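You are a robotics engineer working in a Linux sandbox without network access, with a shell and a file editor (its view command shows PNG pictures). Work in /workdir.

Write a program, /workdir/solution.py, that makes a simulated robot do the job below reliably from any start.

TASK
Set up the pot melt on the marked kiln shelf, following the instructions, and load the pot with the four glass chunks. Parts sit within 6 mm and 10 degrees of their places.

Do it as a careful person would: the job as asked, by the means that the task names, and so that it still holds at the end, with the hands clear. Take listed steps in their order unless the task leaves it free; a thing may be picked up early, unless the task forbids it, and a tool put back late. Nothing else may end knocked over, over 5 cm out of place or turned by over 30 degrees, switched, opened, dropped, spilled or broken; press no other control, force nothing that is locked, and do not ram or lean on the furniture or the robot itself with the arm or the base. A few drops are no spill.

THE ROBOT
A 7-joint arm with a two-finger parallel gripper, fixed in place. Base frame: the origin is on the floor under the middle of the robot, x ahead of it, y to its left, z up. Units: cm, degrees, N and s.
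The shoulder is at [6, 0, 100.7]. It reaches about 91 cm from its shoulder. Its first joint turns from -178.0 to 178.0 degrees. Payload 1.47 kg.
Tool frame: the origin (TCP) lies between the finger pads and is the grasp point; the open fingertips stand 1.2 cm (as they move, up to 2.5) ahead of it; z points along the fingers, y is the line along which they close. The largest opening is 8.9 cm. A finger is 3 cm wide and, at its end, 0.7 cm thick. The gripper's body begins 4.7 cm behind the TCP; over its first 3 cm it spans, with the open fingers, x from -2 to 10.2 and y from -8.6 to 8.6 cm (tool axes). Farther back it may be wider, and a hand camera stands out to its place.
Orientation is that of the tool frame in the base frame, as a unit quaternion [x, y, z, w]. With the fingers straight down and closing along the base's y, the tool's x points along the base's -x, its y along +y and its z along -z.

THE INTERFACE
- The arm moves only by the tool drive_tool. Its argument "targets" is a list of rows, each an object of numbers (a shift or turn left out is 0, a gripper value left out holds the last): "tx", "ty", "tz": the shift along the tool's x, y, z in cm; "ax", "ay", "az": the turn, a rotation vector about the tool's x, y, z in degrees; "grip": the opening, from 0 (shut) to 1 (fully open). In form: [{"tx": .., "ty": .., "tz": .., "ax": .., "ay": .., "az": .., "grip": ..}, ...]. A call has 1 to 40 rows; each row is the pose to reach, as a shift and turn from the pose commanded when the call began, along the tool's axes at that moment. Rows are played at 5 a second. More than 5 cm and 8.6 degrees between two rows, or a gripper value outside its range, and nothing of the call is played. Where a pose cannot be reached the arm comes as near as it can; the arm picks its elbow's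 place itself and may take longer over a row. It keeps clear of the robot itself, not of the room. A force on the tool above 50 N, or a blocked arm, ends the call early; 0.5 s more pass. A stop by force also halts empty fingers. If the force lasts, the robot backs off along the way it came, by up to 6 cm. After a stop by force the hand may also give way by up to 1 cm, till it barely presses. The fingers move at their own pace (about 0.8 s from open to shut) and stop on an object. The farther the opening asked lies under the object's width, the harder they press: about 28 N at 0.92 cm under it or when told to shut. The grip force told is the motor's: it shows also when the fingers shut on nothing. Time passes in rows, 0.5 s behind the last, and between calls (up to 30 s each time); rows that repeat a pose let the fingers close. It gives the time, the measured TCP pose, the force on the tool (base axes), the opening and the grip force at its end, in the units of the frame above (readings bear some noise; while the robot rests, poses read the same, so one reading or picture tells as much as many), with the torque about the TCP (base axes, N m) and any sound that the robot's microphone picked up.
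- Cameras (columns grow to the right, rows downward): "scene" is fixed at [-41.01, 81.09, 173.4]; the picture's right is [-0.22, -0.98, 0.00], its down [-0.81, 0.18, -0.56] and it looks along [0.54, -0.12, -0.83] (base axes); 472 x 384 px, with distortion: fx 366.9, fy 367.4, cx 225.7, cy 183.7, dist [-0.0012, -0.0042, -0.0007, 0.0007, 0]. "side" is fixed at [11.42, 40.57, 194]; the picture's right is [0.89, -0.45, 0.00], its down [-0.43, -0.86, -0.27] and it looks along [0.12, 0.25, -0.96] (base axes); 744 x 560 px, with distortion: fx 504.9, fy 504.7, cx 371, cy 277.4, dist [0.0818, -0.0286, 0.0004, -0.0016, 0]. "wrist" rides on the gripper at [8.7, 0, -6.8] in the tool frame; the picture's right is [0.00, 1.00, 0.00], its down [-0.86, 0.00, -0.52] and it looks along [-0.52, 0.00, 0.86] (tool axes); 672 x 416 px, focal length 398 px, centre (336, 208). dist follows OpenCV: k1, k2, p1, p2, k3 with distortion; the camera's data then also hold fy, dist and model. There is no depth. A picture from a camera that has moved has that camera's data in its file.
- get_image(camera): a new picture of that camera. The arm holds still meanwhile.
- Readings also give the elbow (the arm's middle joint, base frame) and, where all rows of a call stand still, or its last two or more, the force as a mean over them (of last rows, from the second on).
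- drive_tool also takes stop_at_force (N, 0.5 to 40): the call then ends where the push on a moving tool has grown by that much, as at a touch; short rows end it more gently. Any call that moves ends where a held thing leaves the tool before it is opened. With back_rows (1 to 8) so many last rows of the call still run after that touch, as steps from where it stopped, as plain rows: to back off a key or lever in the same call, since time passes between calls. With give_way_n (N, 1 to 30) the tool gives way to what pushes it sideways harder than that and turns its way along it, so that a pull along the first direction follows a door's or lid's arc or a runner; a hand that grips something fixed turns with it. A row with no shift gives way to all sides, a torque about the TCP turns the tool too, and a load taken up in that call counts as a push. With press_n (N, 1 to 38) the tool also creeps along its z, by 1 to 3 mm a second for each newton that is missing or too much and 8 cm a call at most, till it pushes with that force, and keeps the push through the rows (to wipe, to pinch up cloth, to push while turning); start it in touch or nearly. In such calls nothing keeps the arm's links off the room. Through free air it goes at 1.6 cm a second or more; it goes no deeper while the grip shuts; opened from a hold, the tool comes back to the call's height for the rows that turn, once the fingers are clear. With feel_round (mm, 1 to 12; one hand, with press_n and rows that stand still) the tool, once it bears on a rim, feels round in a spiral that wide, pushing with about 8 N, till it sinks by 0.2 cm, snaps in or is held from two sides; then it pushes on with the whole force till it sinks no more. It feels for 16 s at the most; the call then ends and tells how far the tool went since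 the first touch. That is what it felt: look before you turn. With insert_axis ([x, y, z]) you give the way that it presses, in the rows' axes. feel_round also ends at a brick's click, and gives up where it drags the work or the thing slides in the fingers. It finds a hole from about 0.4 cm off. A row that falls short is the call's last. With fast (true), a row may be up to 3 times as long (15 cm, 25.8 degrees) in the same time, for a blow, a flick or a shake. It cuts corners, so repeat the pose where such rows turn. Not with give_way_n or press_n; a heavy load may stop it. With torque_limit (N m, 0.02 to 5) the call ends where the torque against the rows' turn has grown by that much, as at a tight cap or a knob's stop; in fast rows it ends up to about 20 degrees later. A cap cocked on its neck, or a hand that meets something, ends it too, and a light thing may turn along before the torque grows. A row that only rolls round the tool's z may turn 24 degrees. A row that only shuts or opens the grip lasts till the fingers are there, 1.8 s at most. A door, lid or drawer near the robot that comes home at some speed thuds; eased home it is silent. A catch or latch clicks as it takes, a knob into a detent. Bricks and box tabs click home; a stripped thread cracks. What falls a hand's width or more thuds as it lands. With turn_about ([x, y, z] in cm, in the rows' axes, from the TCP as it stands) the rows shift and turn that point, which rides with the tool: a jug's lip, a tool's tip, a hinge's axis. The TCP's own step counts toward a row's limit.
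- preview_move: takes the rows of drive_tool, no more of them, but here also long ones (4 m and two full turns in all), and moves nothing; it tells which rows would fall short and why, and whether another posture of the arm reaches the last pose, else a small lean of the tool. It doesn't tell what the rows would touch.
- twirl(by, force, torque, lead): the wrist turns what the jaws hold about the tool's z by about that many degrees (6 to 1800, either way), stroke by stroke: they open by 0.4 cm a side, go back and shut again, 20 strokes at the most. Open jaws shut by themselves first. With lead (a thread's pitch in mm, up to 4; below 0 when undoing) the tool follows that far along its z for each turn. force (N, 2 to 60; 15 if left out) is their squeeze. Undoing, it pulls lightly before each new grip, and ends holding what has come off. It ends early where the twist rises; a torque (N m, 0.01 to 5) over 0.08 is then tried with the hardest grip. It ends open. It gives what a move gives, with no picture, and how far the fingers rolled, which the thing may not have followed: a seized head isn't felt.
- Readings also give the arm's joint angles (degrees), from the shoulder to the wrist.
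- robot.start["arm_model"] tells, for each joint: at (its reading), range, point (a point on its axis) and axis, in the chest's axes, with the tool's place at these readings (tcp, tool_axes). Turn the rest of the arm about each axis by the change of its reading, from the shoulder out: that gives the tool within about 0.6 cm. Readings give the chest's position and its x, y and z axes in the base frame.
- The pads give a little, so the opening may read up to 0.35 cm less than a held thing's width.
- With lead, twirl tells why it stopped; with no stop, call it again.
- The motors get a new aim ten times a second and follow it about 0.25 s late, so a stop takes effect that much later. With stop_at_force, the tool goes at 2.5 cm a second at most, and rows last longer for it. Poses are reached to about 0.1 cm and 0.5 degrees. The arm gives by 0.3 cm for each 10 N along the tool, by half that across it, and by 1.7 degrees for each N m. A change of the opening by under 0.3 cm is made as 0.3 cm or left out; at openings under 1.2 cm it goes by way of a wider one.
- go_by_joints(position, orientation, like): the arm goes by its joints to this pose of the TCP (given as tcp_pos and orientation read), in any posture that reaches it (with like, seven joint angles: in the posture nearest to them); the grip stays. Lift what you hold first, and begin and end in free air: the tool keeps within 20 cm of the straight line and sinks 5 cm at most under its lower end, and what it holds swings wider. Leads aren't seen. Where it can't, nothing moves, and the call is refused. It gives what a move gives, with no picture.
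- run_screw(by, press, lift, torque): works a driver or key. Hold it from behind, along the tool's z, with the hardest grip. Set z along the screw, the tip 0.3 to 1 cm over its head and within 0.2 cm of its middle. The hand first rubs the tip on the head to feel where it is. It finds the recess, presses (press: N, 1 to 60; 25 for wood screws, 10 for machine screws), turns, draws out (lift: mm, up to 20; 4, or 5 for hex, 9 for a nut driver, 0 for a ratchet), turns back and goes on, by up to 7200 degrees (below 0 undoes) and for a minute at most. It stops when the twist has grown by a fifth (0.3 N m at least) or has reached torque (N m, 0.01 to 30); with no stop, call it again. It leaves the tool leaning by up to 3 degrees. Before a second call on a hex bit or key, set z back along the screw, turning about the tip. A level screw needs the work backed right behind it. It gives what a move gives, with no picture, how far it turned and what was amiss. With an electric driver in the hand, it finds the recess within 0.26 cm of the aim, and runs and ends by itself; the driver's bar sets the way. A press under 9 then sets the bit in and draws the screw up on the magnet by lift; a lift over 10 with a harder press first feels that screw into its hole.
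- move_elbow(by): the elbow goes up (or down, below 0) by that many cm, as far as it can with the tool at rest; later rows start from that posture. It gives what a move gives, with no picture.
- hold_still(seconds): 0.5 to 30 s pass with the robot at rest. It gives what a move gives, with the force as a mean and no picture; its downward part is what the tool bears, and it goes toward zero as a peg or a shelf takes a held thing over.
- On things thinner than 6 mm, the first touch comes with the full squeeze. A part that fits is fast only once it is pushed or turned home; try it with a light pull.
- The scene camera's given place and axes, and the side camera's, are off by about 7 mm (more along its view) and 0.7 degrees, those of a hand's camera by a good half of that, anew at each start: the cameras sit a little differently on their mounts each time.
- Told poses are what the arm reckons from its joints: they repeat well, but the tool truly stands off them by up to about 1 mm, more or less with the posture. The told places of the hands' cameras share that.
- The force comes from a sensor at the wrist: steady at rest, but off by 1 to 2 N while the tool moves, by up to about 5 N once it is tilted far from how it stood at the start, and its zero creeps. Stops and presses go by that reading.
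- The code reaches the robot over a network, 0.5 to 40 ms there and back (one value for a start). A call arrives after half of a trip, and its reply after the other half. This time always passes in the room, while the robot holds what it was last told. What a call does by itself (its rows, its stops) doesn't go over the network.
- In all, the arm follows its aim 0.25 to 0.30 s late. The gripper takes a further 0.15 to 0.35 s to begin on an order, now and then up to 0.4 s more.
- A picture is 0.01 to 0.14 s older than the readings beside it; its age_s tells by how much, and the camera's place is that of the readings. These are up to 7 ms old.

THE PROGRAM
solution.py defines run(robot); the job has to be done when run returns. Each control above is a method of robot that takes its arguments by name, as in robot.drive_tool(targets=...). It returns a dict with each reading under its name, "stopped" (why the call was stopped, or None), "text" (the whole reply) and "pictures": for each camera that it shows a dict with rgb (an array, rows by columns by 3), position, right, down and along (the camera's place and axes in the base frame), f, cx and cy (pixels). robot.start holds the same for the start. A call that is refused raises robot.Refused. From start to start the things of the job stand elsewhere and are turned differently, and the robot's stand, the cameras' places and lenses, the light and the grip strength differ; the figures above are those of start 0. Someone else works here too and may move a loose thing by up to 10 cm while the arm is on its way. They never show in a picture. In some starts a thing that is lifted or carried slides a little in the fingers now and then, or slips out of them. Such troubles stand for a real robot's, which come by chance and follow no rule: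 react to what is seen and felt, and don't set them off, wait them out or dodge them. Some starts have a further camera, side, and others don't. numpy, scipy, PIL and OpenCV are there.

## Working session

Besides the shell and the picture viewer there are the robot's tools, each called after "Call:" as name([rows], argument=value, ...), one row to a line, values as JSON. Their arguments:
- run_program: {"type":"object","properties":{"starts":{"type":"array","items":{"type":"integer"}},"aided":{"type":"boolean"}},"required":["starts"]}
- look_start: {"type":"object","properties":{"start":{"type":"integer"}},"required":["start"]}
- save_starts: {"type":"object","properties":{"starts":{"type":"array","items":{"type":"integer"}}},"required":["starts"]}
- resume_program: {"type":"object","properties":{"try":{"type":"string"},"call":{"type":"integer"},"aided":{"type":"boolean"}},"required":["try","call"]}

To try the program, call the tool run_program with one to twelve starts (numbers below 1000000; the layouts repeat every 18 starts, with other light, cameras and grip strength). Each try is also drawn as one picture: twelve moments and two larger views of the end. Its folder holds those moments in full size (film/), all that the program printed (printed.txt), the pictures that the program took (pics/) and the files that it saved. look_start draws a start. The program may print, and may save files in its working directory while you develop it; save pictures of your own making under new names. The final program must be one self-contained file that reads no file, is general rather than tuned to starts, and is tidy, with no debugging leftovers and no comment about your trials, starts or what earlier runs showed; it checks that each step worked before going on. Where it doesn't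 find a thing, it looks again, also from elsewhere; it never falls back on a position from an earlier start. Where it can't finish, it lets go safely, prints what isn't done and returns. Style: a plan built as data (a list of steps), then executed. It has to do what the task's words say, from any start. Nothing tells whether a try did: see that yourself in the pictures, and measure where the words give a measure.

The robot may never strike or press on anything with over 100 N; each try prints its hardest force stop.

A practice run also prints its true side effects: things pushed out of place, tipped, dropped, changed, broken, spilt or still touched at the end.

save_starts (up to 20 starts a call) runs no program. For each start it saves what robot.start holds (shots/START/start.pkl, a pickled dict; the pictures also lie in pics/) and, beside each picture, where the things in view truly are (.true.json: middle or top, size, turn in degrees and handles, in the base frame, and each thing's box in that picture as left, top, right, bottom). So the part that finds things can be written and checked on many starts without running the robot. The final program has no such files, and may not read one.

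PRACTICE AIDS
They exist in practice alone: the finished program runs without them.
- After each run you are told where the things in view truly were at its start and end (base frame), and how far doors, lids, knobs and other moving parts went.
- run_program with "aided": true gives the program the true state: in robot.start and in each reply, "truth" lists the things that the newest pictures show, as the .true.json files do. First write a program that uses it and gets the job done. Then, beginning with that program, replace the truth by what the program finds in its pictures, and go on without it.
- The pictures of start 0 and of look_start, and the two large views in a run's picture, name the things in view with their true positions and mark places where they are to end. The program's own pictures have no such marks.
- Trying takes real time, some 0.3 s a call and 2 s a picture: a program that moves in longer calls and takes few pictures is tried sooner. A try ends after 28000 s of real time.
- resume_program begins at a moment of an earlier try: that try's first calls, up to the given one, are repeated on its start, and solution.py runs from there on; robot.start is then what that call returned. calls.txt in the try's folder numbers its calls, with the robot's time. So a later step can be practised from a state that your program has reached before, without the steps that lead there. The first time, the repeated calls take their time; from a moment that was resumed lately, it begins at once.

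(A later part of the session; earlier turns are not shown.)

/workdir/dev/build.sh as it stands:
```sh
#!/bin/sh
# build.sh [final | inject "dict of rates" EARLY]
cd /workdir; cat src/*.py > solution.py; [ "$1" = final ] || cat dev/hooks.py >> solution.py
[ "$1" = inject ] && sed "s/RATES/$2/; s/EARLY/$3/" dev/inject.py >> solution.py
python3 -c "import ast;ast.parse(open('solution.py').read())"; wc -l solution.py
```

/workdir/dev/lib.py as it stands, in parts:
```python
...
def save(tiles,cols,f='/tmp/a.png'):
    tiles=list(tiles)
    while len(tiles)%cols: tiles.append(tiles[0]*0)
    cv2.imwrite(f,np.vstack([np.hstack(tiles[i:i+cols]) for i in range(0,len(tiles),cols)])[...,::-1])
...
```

View /workdir/runs/025_start109/film.png

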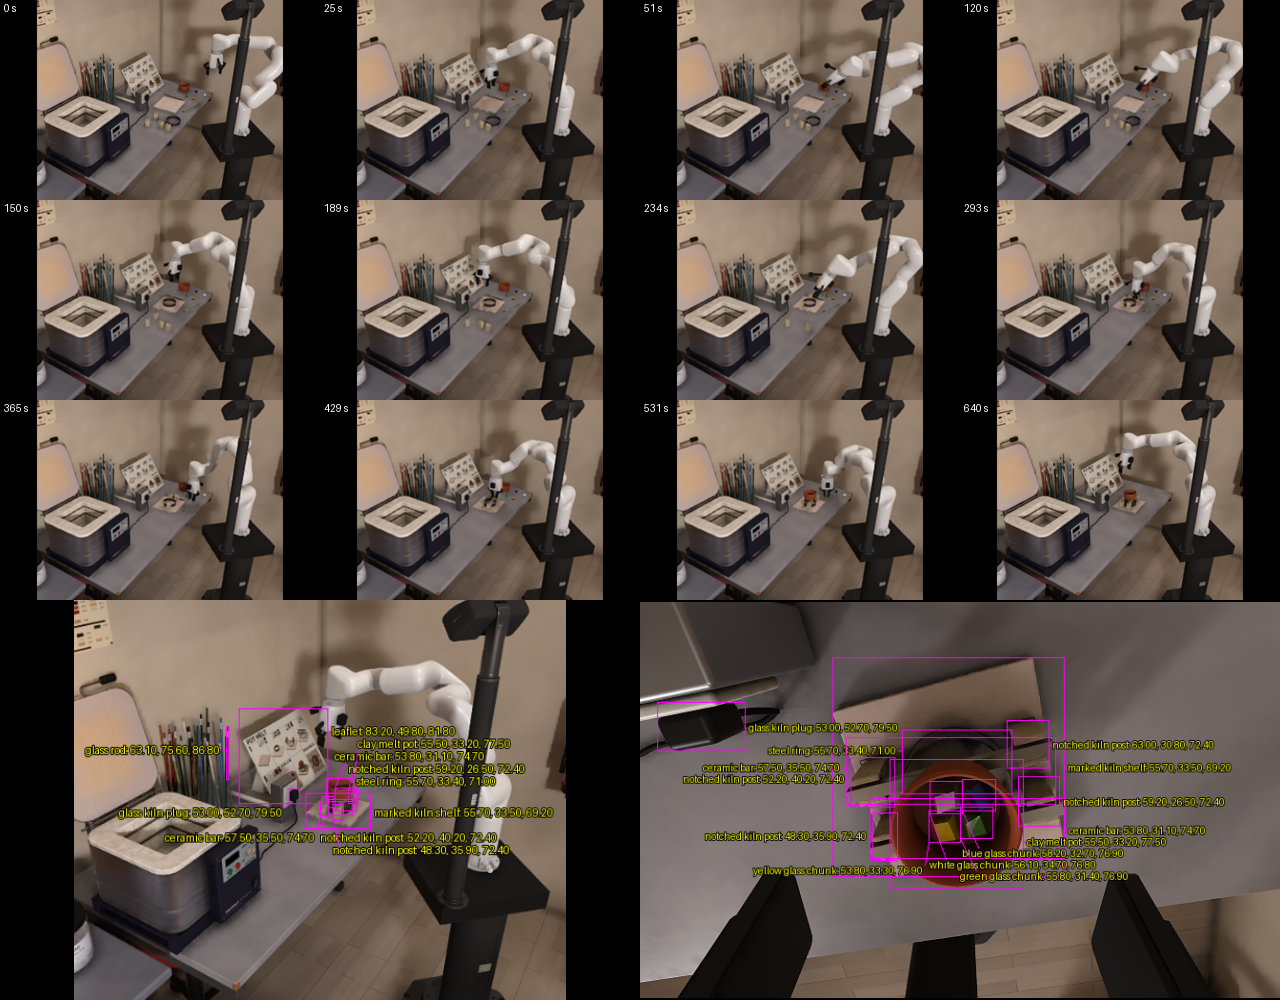

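```bash
cd /workdir && sed -n 1400,1913p /tmp/solution_v21.py
```

```text
            cost += 6 * max(0, self.level - apply(tools[i], fingers(grasp.width).corners)[:, 2].min())
            if cost < limit and (targets.seated or self.fits(targets.poses[i])):
                best, limit = targets.poses[i], cost
        return best, limit


def plan_grasps(scene, part, targets, count, without=()):
    """The best ways to take the part and bring it to one of the targets, the very best first."""
    room, good = Room(scene, part, *without), []
    grasps = list(block_grasps(part) if part.kind.period else wall_grasps(part))
    if not grasps:
        return []
    tools = np.array([grasp.tool for grasp in grasps])
    bounds = room.strain(tools) + [grasp.cost for grasp in grasps]
    for failed in scene.failed:
        bounds += 8 * (norm((tools - failed)[:, :3, 3], axis=1) < 2) * (np.abs(tools[:, :3, 1] @ failed[:3, 1]) > 0.9)
    for i in np.argsort(bounds):
        grasp, limit = grasps[i], good[count - 1].cost if len(good) >= count else np.inf
        if bounds[i] + targets.costs.min() >= limit:
            break
        grasp.cost = bounds[i] + room.cost(grasp.tool, grasp.opening)
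        if grasp.way_out[2] < 0.95:
            grasp.cost += room.cost(grasp.backed_off(4), grasp.opening)
        if grasp.cost < limit:
            grasp.target, cost = room.best_target(grasp, targets, limit - grasp.cost)
            grasp.cost += cost
            if grasp.target is not None:
                good = sorted(good + [grasp], key=lambda g: g.cost)
    return good[:count]


# ---------------------------------------------------------------------------------------------
# Taking parts and putting them down
# ---------------------------------------------------------------------------------------------

class Handler:
    def __init__(self, scene):
        self.scene, self.arm = scene, scene.arm
        self.grasp = None  # set while the jaws are shut on a part

    def travel(self, goal, opening=None):
        """Goes up, across over everything, and down to the goal."""
        arm, scene = self.arm, self.scene
        load = [self.grasp.part] if self.grasp else []
        points = np.vstack([hand(max(arm.opening, opening or 0)).corners]
                           + [apply(self.grasp.held, part.kind.shape.cloud) for part in load])
        sockets, skyline = scene.of_kind(KILN_SOCKET), scene.skyline(*load)
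        for z in np.arange(scene.level + 5, scene.level + 30):
            ends = [shifted(p, max(0, z - p[2, 3]) * UP) for p in (arm.pose, goal)]
            swept = np.vstack([apply(p, points) for p in way(*ends, np.linspace(0, 1, 20))])
            if swept[:, 2].min() > skyline + 1.5 and all(
                    SOCKET.distance(apply(inv(s.pose), swept)).min() > 2 for s in sockets):
                break
        arm.rise(ends[0][2, 3])
        arm.reach(ends[1], opening)
        if ends[1][2, 3] > goal[2, 3] + 0.1:
            arm.lower(goal)

    def choose(self, parts, targets):
        """Looks at the parts, and gives the best way to take one of them that the arm can follow."""
        def options(count):
            found = [grasp for part in parts for grasp in plan_grasps(self.scene, part, targets, count)]
            if not found:
                raise NoWay(f"there is no way to take a {parts[0].kind.name} and put it down")
            return sorted(found, key=lambda grasp: grasp.cost)

        self.scene.refresh((options(1)[0].part if len(parts) > 1 else parts[0]).middle)
        if any(part not in self.scene.parts for part in parts):
            raise Mishap(f"a {parts[0].kind.name} had been moved")
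        self.arm.raise_elbow()
        for grasp in options(5):
            stations = [shifted(p, up * UP) for p in (grasp.tool, grasp.target @ inv(grasp.held)) for up in (9, 0, 9)]
            if self.arm.can_pass(stations):
                return grasp
        raise NoWay(f"the {parts[0].kind.name} is out of reach")

    def aim_at(self, grasp):
        """Measures the part again from here; it must be about where the grasp was planned for."""
        part, before, retreat, view = grasp.part, grasp.part.pose, grasp.backed_off(4), self.arm.look()
        seen = self.scene.confirm(part, [view])
        distance, angle = gap(before, part.pose)
        if seen is False or distance > 0.8 or angle > 10:
            self.scene.failed.append(before @ inv(grasp.held))
            self.arm.move(retreat, pace=1.5)
            if seen:
                self.scene.look_closer(part)
            else:
                self.scene.find_again(part, [view])
            raise Mishap(f"the {part.kind.name} was not where it had been")

    def give_up(self, grasp, reason):
        """Notes that this grasp has failed, and finds out anew how the part lies."""
        self.scene.failed.append(grasp.tool)
        self.arm.move(grasp.backed_off(4), pace=1.5)
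        self.scene.look_closer(grasp.part)
        raise Mishap(reason)

    def take(self, grasp):
        arm, part = self.arm, grasp.part
        self.travel(grasp.backed_off(4), grasp.opening)
        self.aim_at(grasp)
        if arm.feel(grasp.backed_off(2.5), 0.5, 6) or arm.feel(grasp.tool, 0.5, 6):
            self.give_up(grasp, f"the way down to the {part.kind.name} was not free")
        self.aim_at(grasp)
        if gap(arm.pose, grasp.tool)[0] > 0.12 or gap(arm.pose, grasp.tool)[1] > 1.0:
            arm.feel(grasp.tool, 0.2, 6)
        arm.grip(0)
        if abs(arm.opening - grasp.width) > min(0.5, 0.6 * grasp.width):
            arm.grip(grasp.opening)
            self.give_up(grasp, f"the jaws did not shut on the {part.kind.name}")
        grasp.held[2, 3] -= apply(inv(grasp.tool), arm.pose[:3, 3])[2]
        grasp.origin, part.step, self.grasp = part.pose, None, grasp
        arm.move(shifted(arm.pose, 3 * UP), pace=1.0)
        self.measure_held()

    def holding(self):
        return self.arm.opening > 0.5 * self.grasp.width

    def measure_held(self):
        """Finds how the part now sits in the fingers, and gives the picture."""
        grasp, part = self.grasp, self.grasp.part
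        if not self.holding():
            raise Mishap(f"the {part.kind.name} slipped out")
        view = self.arm.look()
        looks = TINGED.get(part.kind, part.kind)
        self.scene.relocate(part, view.tool @ grasp.held)
        frame, part.score = in_fingers(view, looks, part.pose, self.scene.bodies(part))
        if part.score < (0.1 if part.kind.shape is CHUNK else 0.25):
            raise Mishap(f"it can't be seen how the {part.kind.name} sits in the fingers")
        grasp.held = inv(view.tool) @ frame
        return view

    def put(self, targets_now):
        """Brings the held part to its target. targets_now(view) gives the targets as that view has them."""
        arm, grasp, part = self.arm, self.grasp, self.grasp.part

        def goal(above=0.0):
            return shifted(grasp.target @ inv(grasp.held), above * UP)

        self.travel(goal(4.0))
        targets = targets_now(self.measure_held()).like(grasp.target)
        grasp.target = Room(self.scene, part).best_target(grasp, targets)[0]
        if grasp.target is None:
            raise Mishap(f"there is no room to put the {part.kind.name} down")
        if targets.seated:
            clear = 1.3 if part.kind.shape in (BAR, POT) else 0.8
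            arm.lower(goal(clear))
            self.measure_held()
            arm.settle(goal(clear))
            arm.feel(shifted(arm.pose, -(clear + 0.7) * UP), 0.15, 3)
        else:
            arm.lower(goal(3.5))
            arm.feel(goal(), 0.3, 4)
        if not self.holding():
            raise Mishap(f"the {part.kind.name} slipped out")
        if targets.seated and arm.pose[2, 3] > goal(targets.leeway)[2, 3]:
            raise Mishap(f"the {part.kind.name} met something above its place")
        self.release()

    def release(self):
        grasp, self.grasp = self.grasp, None
        self.scene.relocate(grasp.part, self.arm.pose @ grasp.held)
        self.arm.grip(grasp.release_opening)
        self.arm.move(shifted(self.arm.pose, 7 * grasp.way_out), pace=1.5)

    def set_back(self):
        """Puts the held part down where it was taken from."""
        arm, grasp = self.arm, self.grasp
        goal = grasp.origin @ inv(grasp.held)
        if norm((goal - arm.pose)[:2, 3]) > 1:
            self.travel(shifted(goal, 3 * UP))
        arm.feel(shifted(goal, -2 * UP), 0.2, 3)
        self.release()
        self.scene.relocate(grasp.part, grasp.origin)

    def parking(self, part):
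        """Free places of the bench to stand the part on, or to lay a post on that can't be stood up at once."""
        scene, shape = self.scene, part.kind.shape
        around = np.arange(-45, 46, 1.5)
        spots = scene.shelf[:3, 3] + box(around, around, (0,))
        inside = -scene.outside(spots)
        free = KDTree(Room(scene, part).points[:, :2]).query(spots[:, :2])[0] - shape.radius
        costs = (0.4 * np.maximum(0, 7 - free) + 0.4 * np.maximum(0, 5 - inside)
                 + 0.1 * np.abs(norm((spots - SHOULDER)[:, :2], axis=1) - 54))
        costs[(free < 1) | (inside < 2.5) | scene.over_shelf(spots)] = np.inf
        turns = [(pose(), 0.0)]
        if shape is BAR:
            turns += [(pose(turn=(roll, 0, 0)), 2.0) for roll in (-45, -25, 25, 45)]
        if shape is POST:
            tips = [(pose(), 0.0)] + [(pose(turn=12 * s * axis), 1.5) for s in SIDES for axis in np.eye(3)[:2]]
            sides = [(pose(turn=90 * s * axis), 9.0) for s in SIDES for axis in np.eye(3)[:2]]
            turns = [(tip @ rest, a + b) for (tip, a), (rest, b) in product(tips, turns + sides)]
        pairs = []
        for _ in range(3):
            spot, cost = spots[np.argmin(costs)], costs.min()
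            costs[norm(spots - spot, axis=1) < 7] = np.inf
            for (turn, extra), angle in product(turns, range(0, 360, 15)):
                frame = shape.resting(spin(angle) @ turn, spot)
                pairs.append((frame, cost + extra + 2 * abs(frame[:3, 2] @ heading(azimuth(spot)))))
        return Targets.of(pairs, steepest=58.0, leeway=0.8)

    def park(self, part):
        """Sets the part down on a free place of the bench, upright if that can be done."""
        targets = self.parking(part)
        self.take(self.choose([part], targets))
        self.put(lambda view: targets)
        self.scene.find_again(part)


# ---------------------------------------------------------------------------------------------
# The job
# ---------------------------------------------------------------------------------------------

@dataclass(frozen=True)
class Step:
    """One part to put in its place, which is given in the shelf's frame."""
    words: str
    kind: str
    place: tuple


BAR_LEVEL = SHELF_TOP + NOTCH_FLOOR
POT_LEVEL = BAR_LEVEL + BAR_SIDE - POT_FOOT
CHUNK_LEVEL = POT_LEVEL + POT_FLOOR
SLOT = 1.25       # the chunks lie side by side, so far from the pot's middle
NOTCH_PLAY = 3.5  # a post that is turned by more leaves the bar no room

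PLAN = [
    Step("the ring on the circle", "ring", (0, 0, SHELF_TOP)),
    Step("a post on the far left square", "post", (-POST_X, POST_Y, SHELF_TOP)),
    Step("a post on the far right square", "post", (POST_X, POST_Y, SHELF_TOP)),
    Step("a post on the near left square", "post", (-POST_X, -POST_Y, SHELF_TOP)),
    Step("a post on the near right square", "post", (POST_X, -POST_Y, SHELF_TOP)),
    Step("a bar in the far notches", "bar", (0, POST_Y, BAR_LEVEL)),
    Step("a bar in the near notches", "bar", (0, -POST_Y, BAR_LEVEL)),
    Step("the pot on the bars", "pot", (0, 0, POT_LEVEL)),
    Step("the yellow chunk in the pot", "yellow chunk", (-SLOT, -SLOT, CHUNK_LEVEL)),
    Step("the green chunk in the pot", "green chunk", (SLOT, -SLOT, CHUNK_LEVEL)),
    Step("the white chunk in the pot", "white chunk", (-SLOT, SLOT, CHUNK_LEVEL)),
    Step("the blue chunk in the pot", "blue chunk", (SLOT, SLOT, CHUNK_LEVEL)),
]

LIES_OVER = {"ring": ("pot", "bar"), "post": ("pot", "bar"), "bar": ("pot",)}
ATTEMPTS = 20  # for each step, those that only put things right included


def nearest_alike(kind, frame, to):
    if not kind.period:
        return shifted(spin(bearing(to[:3, 0])), frame[:3, 3])
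    return min(alike(kind, frame), key=lambda f: gap(f, to)[1])


class Job:
    def __init__(self, robot):
        self.arm = Arm(robot)
        self.scene = Scene(self.arm)
        self.handler = Handler(self.scene)
        self.attempts = Counter()

    # Where things belong

    def undone(self):
        return [step for step in PLAN if all(part.step != step for part in self.scene.parts)]

    def next_step(self):
        """The first step that is still to be tried, or None. Only a chunk may be passed over."""
        for step in self.undone():
            if self.attempts[step] < ATTEMPTS:
                return step
            if "chunk" not in step.kind:
                break
        return None

    def placed(self, *names):
        return [part for name in names for part in self.scene.of_kind(KINDS[name]) if part.step]

    def supports(self, step):
        """The parts that this step's part will rest on."""
        if step.kind == "bar":
            return [post for post in self.placed("post") if post.step.place[1] == step.place[1]]
        return self.placed("bar") if step.kind == "pot" else self.placed("pot") if "chunk" in step.kind else []

    def place_of(self, step):
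        """The step's place, moved to suit the parts that it rests on."""
        frame = self.scene.shelf @ pose(step.place)
        if step.kind == "bar":
            left, right = sorted((apply(inv(frame), post.middle) for post in self.supports(step)), key=tuple)
            return frame @ pose((0, (left[1] + right[1]) / 2, 0), (0, 0, bearing(right - left)))
        if step.kind == "pot":
            across = np.mean([apply(inv(frame), bar.middle)[1] for bar in self.supports(step)])
            return frame @ pose((0, across, 0))
        if "chunk" in step.kind:
            return shifted(frame, (self.supports(step)[0].pose - self.scene.shelf)[:3, 3] * (1, 1, 0))
        return frame

    def targets(self, step):
        """The poses in which the step's part may be let go."""
        kind, place = KINDS[step.kind], self.place_of(step)
        if kind.shape is not CHUNK:
            return Targets.of([(frame, 0.0) for frame in alike(kind, place)])
        x, y = np.sign(step.place[:2])
        tilts = ((0, 0, 0), (10 * y, 0, 0), (0, -10 * x, 0))
        spots = [(0, height) for height in np.arange(0.8, 4.5, 0.4)]
        spots += [(0.25, 2.4), (0.6, 2.4), (0.25, 2.8), (1.0, 2.8)]
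        return Targets.of([(frame, 3 * height + 10 * inward + 0.05 * norm(tilt))
                           for (inward, height), tilt in product(spots, tilts)
                           for frame in alike(kind, place @ pose((-x * inward, -y * inward, 0), tilt)
                                              @ pose(height * UP))],
                          seated=False)

    def fault(self, part, step, slack):
        """What is wrong with how the part sits in this step's place, or None."""
        if part.kind.shape is CHUNK:
            return None if self.scene.in_pot(part) else "is not in the pot"
        distance, angle = gap(part.pose, nearest_alike(part.kind, self.scene.shelf @ pose(step.place), part.pose))
        awaits_bar = step.kind == "post" and all(bar.step.place[1] != step.place[1] for bar in self.placed("bar"))
        if distance > slack or angle > (NOTCH_PLAY if awaits_bar else 14 * slack):
            return f"sits {distance:.1f} cm and {angle:.0f} degrees off"
        return None

    # One step

    def put_in_place(self, parts, step):
        handler, scene = self.handler, self.scene

        def targets_now(view):
            if not scene.shelf_stays([view]):
                raise Mishap("the shelf is not seen where it was")
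            ahead = [support for support in self.supports(step) if apply(inv(view.tool), support.middle)[0] > -4]
            if any(scene.confirm(support, [view]) is False for support in ahead):
                raise Mishap(f"what the {step.kind} is to rest on is not seen in its place")
            return self.targets(step)

        undone = self.undone()
        grasp = handler.choose(parts, self.targets(step))
        if self.undone() != undone:
            raise Mishap("a part that was placed is no longer seen in its place")
        handler.take(grasp)
        handler.put(targets_now)
        self.check(grasp.part, step)

    def check(self, part, step):
        """Measures the part in its place."""
        scene, kind = self.scene, part.kind
        part.pose = nearest_alike(kind, self.place_of(step), part.pose)
        if kind.shape is CHUNK:
            view = scene.look_at(part.middle, 26, 0, 31)
            looks = scene.looks_of(kind, part.middle)
            middles = likely_middles(view, looks, part.middle[2], self.supports(step)[0].middle, 3)
            for _, frame in sweep(view, looks, middles, turns_of(kind), scene.bodies(part), 1):
                part.pose = frame
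        else:
            self.arm.grip(6.5)
            view = self.arm.look()
        if not scene.confirm(part, [view], 0.25 if kind.shape is CHUNK else CONVINCING - 0.1):
            scene.find_again(part, [view])
            raise Mishap(f"the {kind.name} was not seen in its place")
        fault = self.fault(part, step, 0.35)
        if fault:
            scene.look_closer(part)
            raise Mishap(f"the {kind.name} {fault}")
        part.step = step

    def covers(self, kind):
        """The placed parts that lie over such a part on the shelf, the uppermost first."""
        return self.placed(*LIES_OVER.get(kind.name, ()))

    def blockers(self, part):
        """The parts that have to go before this one can be taken, the uppermost first."""
        scene, targets = self.scene, self.handler.parking(part)
        if plan_grasps(scene, part, targets, 1):
            return []
        near = [other for other in scene.parts if other is not part and other.kind is not KILN_SOCKET
                and not scene.in_pot(other) and norm(other.middle - part.middle) < other.kind.shape.radius + 14]
        if not plan_grasps(scene, part, targets, 1, near):
            raise Mishap(f"the {part.kind.name} can't be got at")
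        for other in sorted(near, key=lambda other: (not other.step, -norm(other.middle - part.middle))):
            rest = [neighbour for neighbour in near if neighbour is not other]
            if plan_grasps(scene, part, targets, 1, rest):
                near = rest
        near += [cover for other in near if other.step for cover in self.covers(other.kind)]
        return sorted(dict.fromkeys(near), key=lambda other: -other.heights.max())

    def park_one(self, parts):
        """Sets the first of these parts that can be taken on a free place of the bench."""
        for part in parts:
            try:
                return self.handler.park(part)
            except NoWay as reason:
                print(f"Making room: {reason}.")
        raise Mishap(f"the {parts[-1].kind.name} can't be got at")

    def clear_away(self, part):
        """Sets the part aside, and before it the parts that hem it in."""
        waiting = self.blockers(part) + [part]
        while part in self.scene.parts:
            self.park_one([other for other in waiting if other in self.scene.parts])

    def advance(self, step):
        """Does the next thing that this step needs."""
        scene, kind = self.scene, KINDS[step.kind]
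        for rests in (LIES, ANYHOW):
            if all(part.step for part in scene.of_kind(kind)):
                scene.refuted.clear()
                scene.survey(rests=rests)
        loose = [part for part in scene.loose() if part.kind is kind]
        if not loose:
            self.attempts[step] = ATTEMPTS
            raise Mishap(f"no {kind.name} is to be found")
        for part in loose:
            if not self.fault(part, step, 0.35):
                part.step = step
                return
        strays = [part for part in scene.loose() if not scene.in_pot(part)
                  and (scene.over_shelf(part.middle) or part.heights.min() > scene.level + 0.7)]
        in_the_way = self.covers(kind) + [part for part in strays if part.kind.shape is not kind.shape]
        in_the_way += [part for part in loose if kind.shape is not CHUNK and tilt_of(part.pose) > 5]
        if in_the_way:
            return self.clear_away(max(in_the_way, key=lambda part: part.heights.max()))
        choice = [part for part in loose if part in strays] or loose
        try:
            self.put_in_place(choice, step)
        except NoWay as reason:
            print(f"Putting {step.words}: {reason}; making room first.")
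            self.clear_away(choice[0])

    # The whole

    def inspect(self):
        """Looks the set-up over, and takes back the steps whose parts are no longer in their places."""
        scene = self.scene
        top = apply(scene.shelf, BAR_LEVEL * UP)
        views = [scene.look_at(top, 34, roll, lean) for roll, lean in ((0, 31), (70, 10), (0, 8))]
        if not scene.shelf_stays(views):
            scene.find_shelf_again()
            raise Mishap("the shelf had been moved")
        for part in [part for part in scene.parts if part.step]:
            if part not in scene.parts:
                continue
            seen = scene.confirm(part, views, 0.2)
            if seen and part.score < 0.65 and part.kind.shape is not CHUNK:
                studied = replace(part, pose=locate(views, part.kind, part.pose, scene.bodies(part), LOOSE))
                if rate(views, part.kind, studied.pose, scene.bodies(part))[0] > part.score + 0.12:
                    part.pose = studied.pose
            if seen is False or self.fault(part, part.step, 0.5):
                print(f"A {part.kind.name} is no longer seen in its place.")
                part.step = None
                scene.look_closer(part)

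    def recover(self):
        """Leaves the hand empty and clear after a mishap, and finds out how things stand."""
        arm, scene, handler = self.arm, self.scene, self.handler
        near_shelf = norm((arm.pose - scene.shelf)[:2, 3]) < 22
        if handler.grasp:
            arm.grip(0)
            if handler.holding():
                handler.set_back()
        lost, handler.grasp = handler.grasp, None
        if lost:
            lost.part.pose = shifted(lost.origin, (arm.pose @ lost.held - lost.origin)[:3, 3] * (1, 1, 0))
            scene.find_again(lost.part)
        if near_shelf:
            self.inspect()

    def get_ready(self):
        self.scene.find_shelf()
        self.scene.survey(self.scene.calibrate())

    def carry_out(self):
        """Works through the plan; after the last step and after each mishap, what is done is checked."""
        ready = troubled = inspected = False
        while self.attempts[None] < ATTEMPTS:
            step = self.next_step() if ready else None
            self.attempts[step] += 1
            try:
                if not ready:
                    self.get_ready()
                    ready = True
                elif troubled:
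                    self.recover()
                elif step:
                    inspected = False
                    self.advance(step)
                elif not inspected:
                    self.inspect()
                    inspected = True
                else:
                    return
                troubled = False
            except (Mishap, self.arm.robot.Refused, np.linalg.LinAlgError) as mishap:
                doing = f"Putting {step.words}" if step else "Looking"
                print(f"{doing}: {mishap}.")
                troubled = True

    def withdraw(self):
        """Lets go of what may still be held, on whatever lies below, and takes the hand clear."""
        arm = self.arm
        if self.handler.grasp:
            if self.handler.holding():
                arm.feel(shifted(arm.pose, (self.scene.level - arm.pose[2, 3]) * UP), 0.5, 4)
            self.handler.release()
        if self.scene.shelf is not None:
            arm.rise(self.scene.level + 26)


def run(robot):
    job = Job(robot)
    job.carry_out()
    try:
        job.withdraw()
    except (Mishap, robot.Refused) as mishap:
        print(f"Taking the hand clear: {mishap}.")
    undone = [step.words for step in job.undone()]
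    print("Not done: " + "; ".join(undone) + "." if undone else "The pot melt is set up and loaded.")
```

```bash
cd /workdir && grep -n "left the tool" -B8 -A6 runs/025_start109/calls.txt | cut -c1-220; echo; sed -n 1,90p runs/025_start110/calls.txt | cut -c1-170; ls runs/025_start110/pics | head -80
```

```text
1 1.6 s drive_tool
2 7.6 s drive_tool
3 7.6 s get_image
4 11.3 s drive_tool
5 11.3 s get_image
6 13.8 s drive_tool
7 13.8 s get_image
8 19.2 s drive_tool
9 19.3 s get_image
10 24.7 s drive_tool
11 30.1 s drive_tool
12 30.1 s get_image
13 31.4 s drive_tool
14 37.6 s drive_tool
15 37.6 s get_image
16 39.0 s drive_tool
17 39.0 s get_image
18 41.2 s drive_tool
19 41.2 s get_image
20 43.8 s drive_tool
21 43.8 s get_image
22 45.2 s drive_tool
23 45.3 s get_image
24 63.1 s drive_tool
25 63.1 s get_image
26 77.7 s drive_tool
27 77.7 s get_image
28 77.8 s preview_move
29 80.4 s drive_tool
30 80.5 s get_image
31 82.1 s drive_tool
32 84.7 s drive_tool
33 84.7 s get_image
34 86.7 s drive_tool
35 88.5 s drive_tool
36 88.5 s get_image
37 90.0 s drive_tool
38 94.6 s drive_tool
39 96.3 s drive_tool
40 96.4 s get_image
41 97.9 s drive_tool
42 99.0 s drive_tool
43 103.6 s drive_tool
44 106.6 s drive_tool
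45 110.9 s drive_tool
46 112.7 s drive_tool
47 115.1 s drive_tool
48 117.3 s drive_tool
49 121.5 s drive_tool
50 121.5 s get_image
51 125.5 s drive_tool
52 125.5 s get_image
53 129.3 s drive_tool
54 129.3 s get_image
55 134.0 s drive_tool
56 134.0 s get_image
57 134.2 s preview_move
58 136.7 s drive_tool
59 136.8 s get_image
60 138.2 s drive_tool
61 140.8 s drive_tool
62 140.8 s get_image
63 142.8 s drive_tool
64 144.6 s drive_tool
65 144.6 s get_image
66 146.1 s drive_tool
67 150.7 s drive_tool
68 152.6 s drive_tool
69 152.7 s get_image
70 155.1 s drive_tool
71 155.1 s get_image
72 156.4 s drive_tool
73 157.6 s drive_tool
74 158.7 s drive_tool
75 159.9 s drive_tool
76 162.0 s drive_tool
77 163.8 s drive_tool
78 166.2 s drive_tool
79 168.4 s drive_tool
80 168.4 s get_image
81 170.5 s drive_tool
82 174.1 s drive_tool
83 174.1 s get_image
84 174.3 s preview_move
85 176.7 s drive_tool
86 176.7 s get_image
87 178.1 s drive_tool
88 180.9 s drive_tool
89 180.9 s get_image
90 183.0 s drive_tool
000_scene.json
000_scene.png
000_side.json
000_side.png
000_wrist.json
000_wrist.png
004_wrist.json
004_wrist.png
006_wrist.json
006_wrist.png
009_wrist.json
009_wrist.png
012_wrist.json
012_wrist.png
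017_wrist.json
017_wrist.png
021_wrist.json
021_wrist.png
023_wrist.json
023_wrist.png
025_wrist.json
025_wrist.png
028_wrist.json
028_wrist.png
030_wrist.json
030_wrist.png
033_wrist.json
033_wrist.png
036_wrist.json
036_wrist.png
039_wrist.json
039_wrist.png
043_wrist.json
043_wrist.png
046_wrist.json
046_wrist.png
052_wrist.json
052_wrist.png
065_wrist.json
065_wrist.png
068_wrist.json
068_wrist.png
070_wrist.json
070_wrist.png
073_wrist.json
073_wrist.png
076_wrist.json
076_wrist.png
079_wrist.json
079_wrist.png
083_wrist.json
083_wrist.png
088_wrist.json
088_wrist.png
090_wrist.json
090_wrist.png
101_wrist.json
101_wrist.png
104_wrist.json
104_wrist.png
107_wrist.json
107_wrist.png
111_wrist.json
111_wrist.png
114_wrist.json
114_wrist.png
119_wrist.json
119_wrist.png
121_wrist.json
121_wrist.png
131_wrist.json
131_wrist.png
135_wrist.json
135_wrist.png
138_wrist.json
138_wrist.png
141_wrist.json
141_wrist.png
146_wrist.json
146_wrist.png
```

```bash
cd /workdir && diff solution.py /tmp/solution_v21.py && echo SAME && python3 - <<E
from PIL import Image
import glob
d='runs/025_start110/pics/'
names=['036','039','043','046','052','065','073','076','079']
ims=[Image.open(d+n+'_wrist.png').convert('RGB').resize((504,312)) for n in names]
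W=Image.new('RGB',(504*3,312*3))
for i,im in enumerate(ims): W.paste(im,((i%3)*504,(i//3)*312))
W.save('/tmp/m110.png')
E
cat runs/025_start110/printed.txt; cat runs/025_start109/printed.txt; cat dev/resume.py; ls dev
```

```text
SAME
Putting the ring on the circle: there is no room to put the ring down.
The pot melt is set up and loaded.
Putting a bar in the far notches: a move was stopped: stopped in row 6: the held thing left the tool; the commanded pose is now the measured one.
The pot melt is set up and loaded.
# resume.py run pic : dev build that starts from the belief logged at that picture
from t_stuck import *
import subprocess
j,L=job_of(sys.argv[1],int(sys.argv[2])); sc=j.scene
subprocess.run(['/workdir/dev/build.sh'])
A=lambda a:'np.array(%r)'%np.asarray(a).tolist()
s='\n\ndef _ready(self):\n    sc = self.scene; K = dict(KINDS, socket=KILN_SOCKET)\n'
s+='    sc.shelf = %s; sc.known = %s\n'%(A(sc.shelf),A(sc.known[ConvexHull(sc.known).vertices]))
s+='    self.arm.optics.mount = %s; self.arm.optics.bench_colour = %s.astype(np.float32)\n'%(A(L[-1]['mount']),A(L[-1]['colour']))
for p in sc.parts: s+='    sc.parts.append(Part(K[%r], %s, 0.8, 3, %s))\n'%(p.kind.name,A(p.pose),'PLAN[%d]'%PLAN.index(p.step) if p.step else None)
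s+='Job.get_ready = _ready\n'
open('/workdir/solution.py','a').write(s)
base.py
build.sh
chunk_blue.npy
chunk_green.npy
chunk_views.py
chunk_white.npy
chunk_yellow.npy
colors.py
core0.py
crop.py
dbg1.py
dbg2.py
dims.py
ed.py
exp_pot.py
exp_shelf.py
fing.py
fing2.py
fit_chunks.py
fit_marks.py
fit_marks2.py
hooks.py
inject.py
judge.py
lib.py
mounts.pkl
mounts2.pkl
mounts3.pkl
resume.py
sheet.py
show.py
t_chunkplan.py
t_col.py
t_find.py
t_held.py
t_heldchunk.py
t_land.py
t_mc.py
t_notch.py
t_plan.py
t_pot.py
t_refind.py
t_scores.py
t_second.py
t_shelf.py
t_stuck.py
t_support.py
tr.sh
```

View /tmp/m110.png

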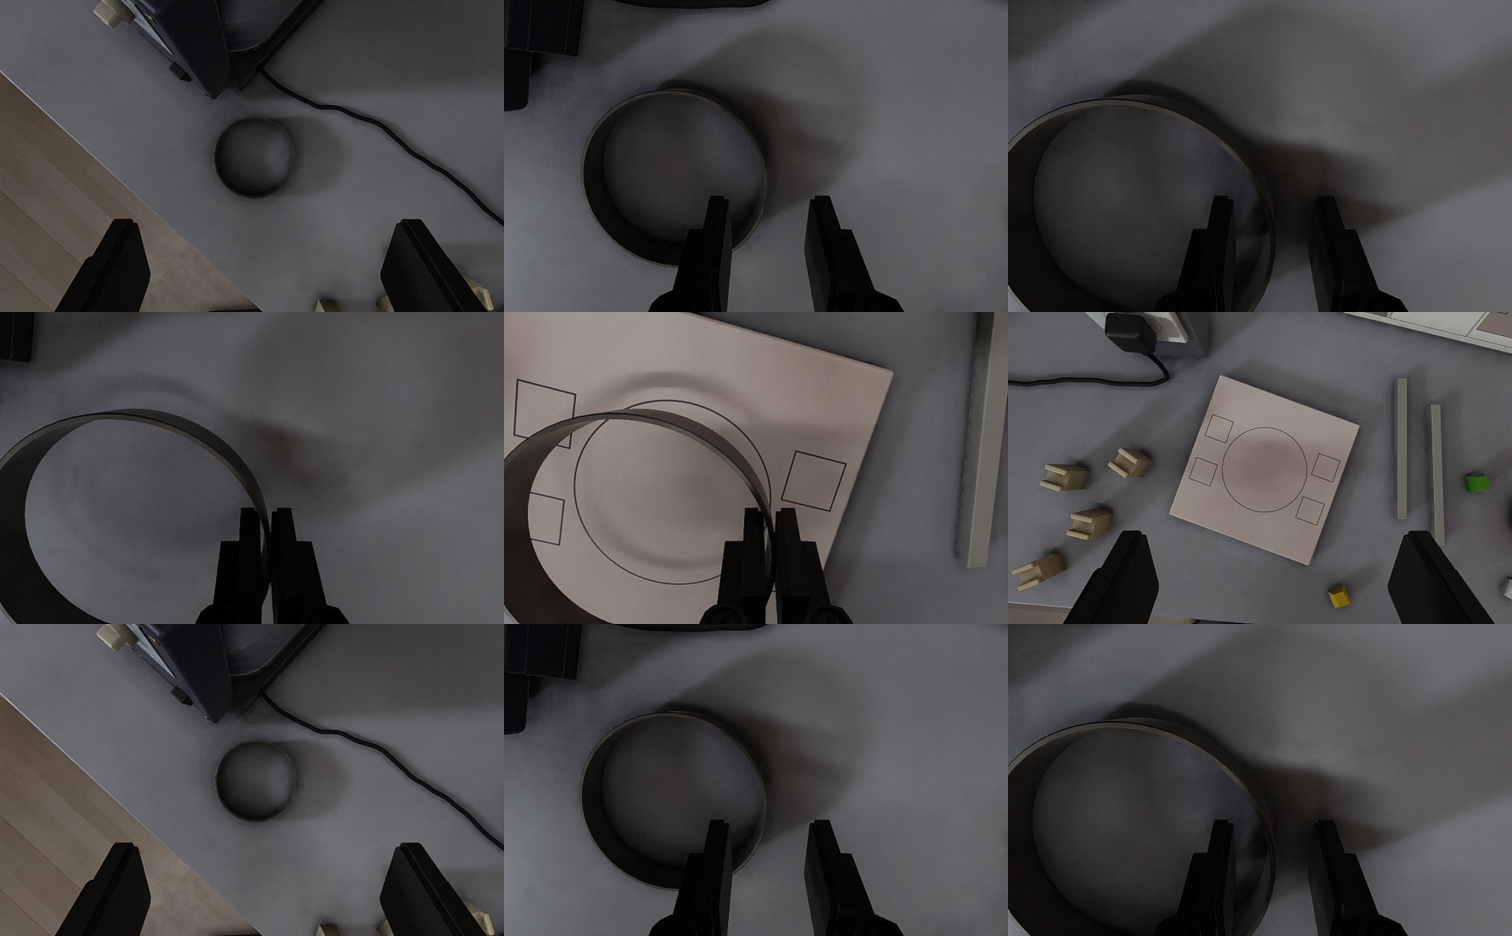

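```bash
cd /workdir/dev && cat base.py t_stuck.py hooks.py build.sh; cat ../runs/025_start110/pics/046_wrist.json; ls ../runs/025_start110
```

```text
import numpy as np, pickle
from scipy.spatial.transform import Rotation as Rot

def down(yaw, tilt=0.0):
    c, s = np.cos(np.radians(yaw)), np.sin(np.radians(yaw))
    R = np.array([[c, s, 0], [s, -c, 0], [0, 0, -1.0]])
    return R @ Rot.from_euler('y', tilt, degrees=True).as_matrix()

class Arm:
    def __init__(s, robot):
        s.r = robot; s.last = robot.start
        s.p = np.array(s.last['tcp_pos'], float); s.R = Rot.from_quat(s.last['orientation']).as_matrix()
        s.n = 0
    def move(s, p, R, grip=None, step=4.0, hold=1, **kw):
        p = np.array(p, float)
        d = s.R.T @ (p - s.p); w = Rot.from_matrix(s.R.T @ R).as_rotvec(degrees=True)
        n = int(max(1, np.ceil(np.linalg.norm(d) / step), np.ceil(np.linalg.norm(w) / 8)))
        rows = []
        for f in list(np.arange(1, n + 1) / n) + [1.0] * hold:
            r = dict(zip(('tx', 'ty', 'tz', 'ax', 'ay', 'az'), map(float, np.r_[d * f, w * f])))
            if grip is not None: r['grip'] = grip
            rows.append(r)
        s.last = s.r.drive_tool(targets=rows, **kw)
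        s.p, s.R = p, R
        if s.last['stopped']:
            s.p = np.array(s.last['tcp_pos'], float); s.R = Rot.from_quat(s.last['orientation']).as_matrix()
        print('move', np.round(p, 2), '->', s.last['tcp_pos'], 'rot err %.2f' % np.degrees(Rot.from_matrix(R.T @ Rot.from_quat(s.last['orientation']).as_matrix()).magnitude()), s.last['joint angles'], s.last['stopped'], s.last['time_s'], list(s.last.get('pictures', {})))
        return s.last
    def snap(s, name, cam='wrist'):
        r = s.r.get_image(camera=cam)
        pickle.dump(dict(r), open(f'{name}.pkl', 'wb'))
        return r
    def look(s, target, dist, yaw, tilt):
        R = down(yaw, tilt)
        along = R @ np.array([-0.516, 0, 0.8566])
        cam = np.array(target) - along * dist
        return s.move(cam - R @ np.array([8.7, 0, -6.8]), R)
from lib import *
K=dict(KINDS,socket=KILN_SOCKET)
def job_of(run,i):
    L=load(run); j=Job.__new__(Job); sc=j.scene=Scene(None); sc.shelf=L[i]['shelf']; j.handler=Handler(sc)
    n=next(i for i,e in enumerate(L) if sum(p[0]!='socket' for p in e['parts'])>=12)
    sc.known=np.vstack([apply(sc.shelf,SHELF.corners)[:,:2]]+[apply(p,K[k].shape.corners)[:,:2] for k,p,s in L[n]['parts'] if k!='socket'])
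    sc.parts=[Part(K[k],p.copy(),step=next((st for st in PLAN if st.words==s),None)) for k,p,s in L[i]['parts']]
    return j,L
def tell(j,part):
    t=time.time(); G=plan_grasps(j.scene,part,j.handler.parking(part),2)
    return ['w%.1f cost %.1f tilt %.0f/%.0f roll %.0f/%.0f spare %.1f ->t%.0f'%(g.width,g.cost,180-tilt_of(g.tool),180-tilt_of(g.target@inv(g.held)),roll_of(g.tool),roll_of(g.target@inv(g.held)),spare_reach(g.tool),tilt_of(g.target)) for g in G],'%.1fs'%(time.time()-t)
if __name__=='__main__':
    j,L=job_of('018_start29',70); p=[p for p in j.scene.parts if tilt_of(p.pose)>45][0]; print(tell(j,p), j.blockers(p))
    j,L=job_of('018_start29',28); p=[p for p in j.scene.parts if tilt_of(p.pose)>45][0]; print(tell(j,p), [(b.kind.name,b.middle) for b in j.blockers(p)])
    j,L=job_of('018_start28',104); views=[view_of(L,i) for i in (101,102,103)]
    pot=j.scene.candidates(views,KINDS['pot'],ANYHOW,np.array([44,25,68.5]),5)[0]; j.scene.parts.append(pot); print(tell(j,pot))
    for a in range(0,360,30):
        pot.pose=POT.resting(spin(a)@pose(turn=(80,0,0)),np.array([58,19,j.scene.level])); print(a,'mouth',round(wrap(bearing(pot.pose[:3,2])-azimuth(pot.middle))),tell(j,pot))


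# ---- development hooks ----
import pickle as _pk, time as _tm
_LOG, _T = [], {'truth': [], 'now': 0, 'n': 0}
def _p(*a):
    line = '[%.0f] ' % _T['now'] + ' '.join(str(x) for x in a)
    open('trace.txt', 'a').write(line + '\n')
def _f(m): return '(%.2f %.2f %.2f y%.1f t%.1f)' % (*m[:3, 3], bearing(m[:3, 0]), angle_between(m[:3, 2], UP))
def _err(part):
    key = part.kind.name.split()[0]
    T = [t for t in _T['truth'] if key in t['name'].split() and ('chunk' in t['name']) == ('chunk' in part.kind.name) and 'centre' in t]
    if not T: return '?'
    t = min(T, key=lambda t: norm(part.middle - t['centre']))
    return 'err %s a%.0f tilt%s' % (np.round(part.middle - t['centre'], 2), wrap(bearing(part.pose[:3, 0]) - t['yaw'], part.kind.period or 1e-3), t.get('tilt'))
_read0 = Arm._read
def _read(self, reply):
    _T['now'] = reply['time_s']; r = _read0(self, reply); _T['n'] += 1
    if r and 'left the tool' in r: _p('   SLIP at', np.round(self.pose[:3, 3], 1))
    elif r: _p('   stopped:', r[:90] if 'as much as was asked' not in r else 'touch', reply['ft_force'])
    if 'sound' in reply['text'] or 'thud' in reply['text']: _p('   SOUND', {k: v for k, v in reply.items() if 'sound' in k or 'heard' in k})
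    return r
Arm._read = _read
def _look(self):
    r = self.robot.get_image(camera="wrist"); pic = r["pictures"]["wrist"]; _T['truth'] = r.get('truth', [])
    v = View(pic, self.opening, self.optics); v.no = len(_LOG)
    sc = _T['job'].scene
    _LOG.append(dict(pic={k: x for k, x in pic.items() if k != 'rgb'}, png=cv2.imencode('.png', np.asarray(pic['rgb']))[1], opening=self.opening, truth=_T['truth'], t=_T['now'], mount=self.optics.mount, colour=self.optics.bench_colour,
                     shelf=sc.shelf, parts=[(p.kind.name, p.pose.copy(), p.step and p.step.words) for p in sc.parts], joints=self.joints, held=_T['job'].handler.grasp and (_T['job'].handler.grasp.part.kind.name, _T['job'].handler.grasp.held.copy())))
    return v
Arm.look = _look
def _wrap(cls, name, after):
    f0 = getattr(cls, name)
    def f(self, *a, **k):
        try: r = f0(self, *a, **k)
        except Mishap as e:
            _p('  !!', name, e); raise
        after(self, r, *a); return r
    setattr(cls, name, f)
_init0 = Job.__init__
def _init(self, robot): _T['job'] = self; _init0(self, robot)
Job.__init__ = _init
_wrap(Scene, 'calibrate', lambda s, r: _p('shelf', _f(s.shelf), np.round(s.arm.optics.mount[:3, 3], 2), np.round(turn_of(s.arm.optics.mount), 2), 'pics', len(_LOG)))
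_wrap(Scene, 'survey', lambda s, r, *a: _p('survey pics', len(_LOG), ' '.join('%s %.2f/%d' % (p.kind.name[:4], p.score, p.sightings) for p in s.parts)))
_wrap(Scene, 'find_again', lambda s, r, p, *v: _p('  FIND_AGAIN', p.kind.name, _f(p.pose), 'missing', [k.name for k in KINDS.values() if s.misses(k)], 'pic', len(_LOG) - 1))
_wrap(Scene, 'bears_close_look', lambda s, r, p: _p('  CLOSE', p.kind.name, _f(p.pose), 'sc %.2f' % p.score, r, _err(p), 'pic', len(_LOG) - 1))
_wrap(Handler, 'choose', lambda s, g, *a: _p(g.part.kind.name, 'cost %.1f open %.1f tilt %.0f/%.0f roll %.0f/%.0f spare %.1f/%.1f' % (g.cost, g.opening, angle_between(g.tool[:3, 2], -UP), 180 - tilt_of(g.target @ inv(g.held)), roll_of(g.tool), roll_of(g.target @ inv(g.held)), spare_reach(g.tool), spare_reach(g.target @ inv(g.held)))))
_wrap(Handler, 'aim_at', lambda s, r, g: _p('  aim pic', len(_LOG) - 1, _f(g.part.pose), _err(g.part), 'q', np.round(s.arm.joints).astype(int)))
_wrap(Handler, 'measure_held', lambda s, r: _p('  held pic', len(_LOG) - 1, 'sc %.2f' % s.grasp.part.score, np.round(s.grasp.held[:3, 3], 2), _f(s.grasp.part.pose), _err(s.grasp.part), 'open', s.arm.opening))
_rel0 = Handler.release
def _rel(self):
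    g = self.grasp; g.target is None or _p('  release', np.round((self.arm.pose @ g.held - g.target)[:3, 3], 2), 'a %.1f' % gap(self.arm.pose @ g.held, g.target)[1], 'z %.2f' % ((self.arm.pose @ g.held)[2, 3] - self.scene.level), 'q', np.round(self.arm.joints).astype(int)); _rel0(self)
Handler.release = _rel
_wrap(Job, 'check', lambda s, r, p, st: _p('  check pic', len(_LOG) - 1, _f(inv(s.scene.shelf) @ p.pose), _err(p), 'sc %.2f' % p.score))
_wrap(Job, 'inspect', lambda s, r: _p('INSPECT pic', len(_LOG) - 1, ' '.join('%s %.2f' % (p.kind.name[:4], p.score) for p in s.scene.parts if p.step)))
_ss0 = Scene.shelf_score
def _ss(self, views, frame):
    r = _ss0(self, views, frame)
    if r < 0.7: _p('  LOW shelf score %.2f' % r)
    return r
Scene.shelf_score = _ss
_wrap(Scene, 'shift_shelf', lambda s, r, f: _p('  SHIFT shelf', _f(f)))
_print0 = print
def print(*a): _p('PRINT', *a); _print0(*a)
def _verdict(robot):
    T = {}
    for cam in ('scene', 'wrist'):
        for t in robot.get_image(camera=cam).get('truth', []):
            if 'centre' in t: T[(t['name'], tuple(t['centre']))] = t
    T = list(T.values()); sh = [t for t in T if 'shelf' in t['name']]
    if not sh: return
    S = inv(pose(sh[0]['centre'], (0, 0, sh[0]['yaw']))); out = []
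    for t in T:
        n = t['name']; c = apply(S, t['centre']); a = np.abs(c[:2]); y = abs(wrap(t['yaw'] - sh[0]['yaw'], 180))
        if 'chunk' in n: out.append('%s(%.1f %.1f %.1f a%.0f t%d)' % (n[:2], c[0], c[1], c[2] - 7.7, wrap(y, 90), t['tilt']))
        for k, p, z, rnd in (('ring', (0, 0), 1.8, 1), ('post', (7.2, 2.9), 3.2, 0), ('bar', (0, 2.9), 5.5, 0), ('pot', (0, 0), 8.3, 1)):
            if k in n.split(): out.append('%s %.2f%s' % (k, norm(np.r_[a - p, c[2] - z]), '' if rnd or y < 1.5 else '/%.0f' % y))
    _p('VERDICT', *out)

_run0 = run
def run(robot):
    t0 = _tm.process_time()
    try: _run0(robot); _verdict(robot)
    finally:
        _pk.dump(_LOG, open('log.pkl', 'wb')); print('time', _T['now'], 'calls', _T['n'], 'pics', len(_LOG), 'cpu %.0f' % (_tm.process_time() - t0))
#!/bin/sh
# build.sh [final | inject "dict of rates" EARLY]
cd /workdir; cat src/*.py > solution.py; [ "$1" = final ] || cat dev/hooks.py >> solution.py
[ "$1" = inject ] && sed "s/RATES/$2/; s/EARLY/$3/" dev/inject.py >> solution.py
python3 -c "import ast;ast.parse(open('solution.py').read())"; wc -l solution.py
{"position": [16.78, 79.73, 83.2], "right": [0.8685, -0.4957, 0.0008], "down": [-0.4782, -0.8373, 0.2654], "along": [-0.1309, -0.2309, -0.9642], "f": 397.7, "cx": 336.0, "cy": 208.0, "age_s": 0.039}calls.txt
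film
film.png
pics
printed.txt
solution.py
```

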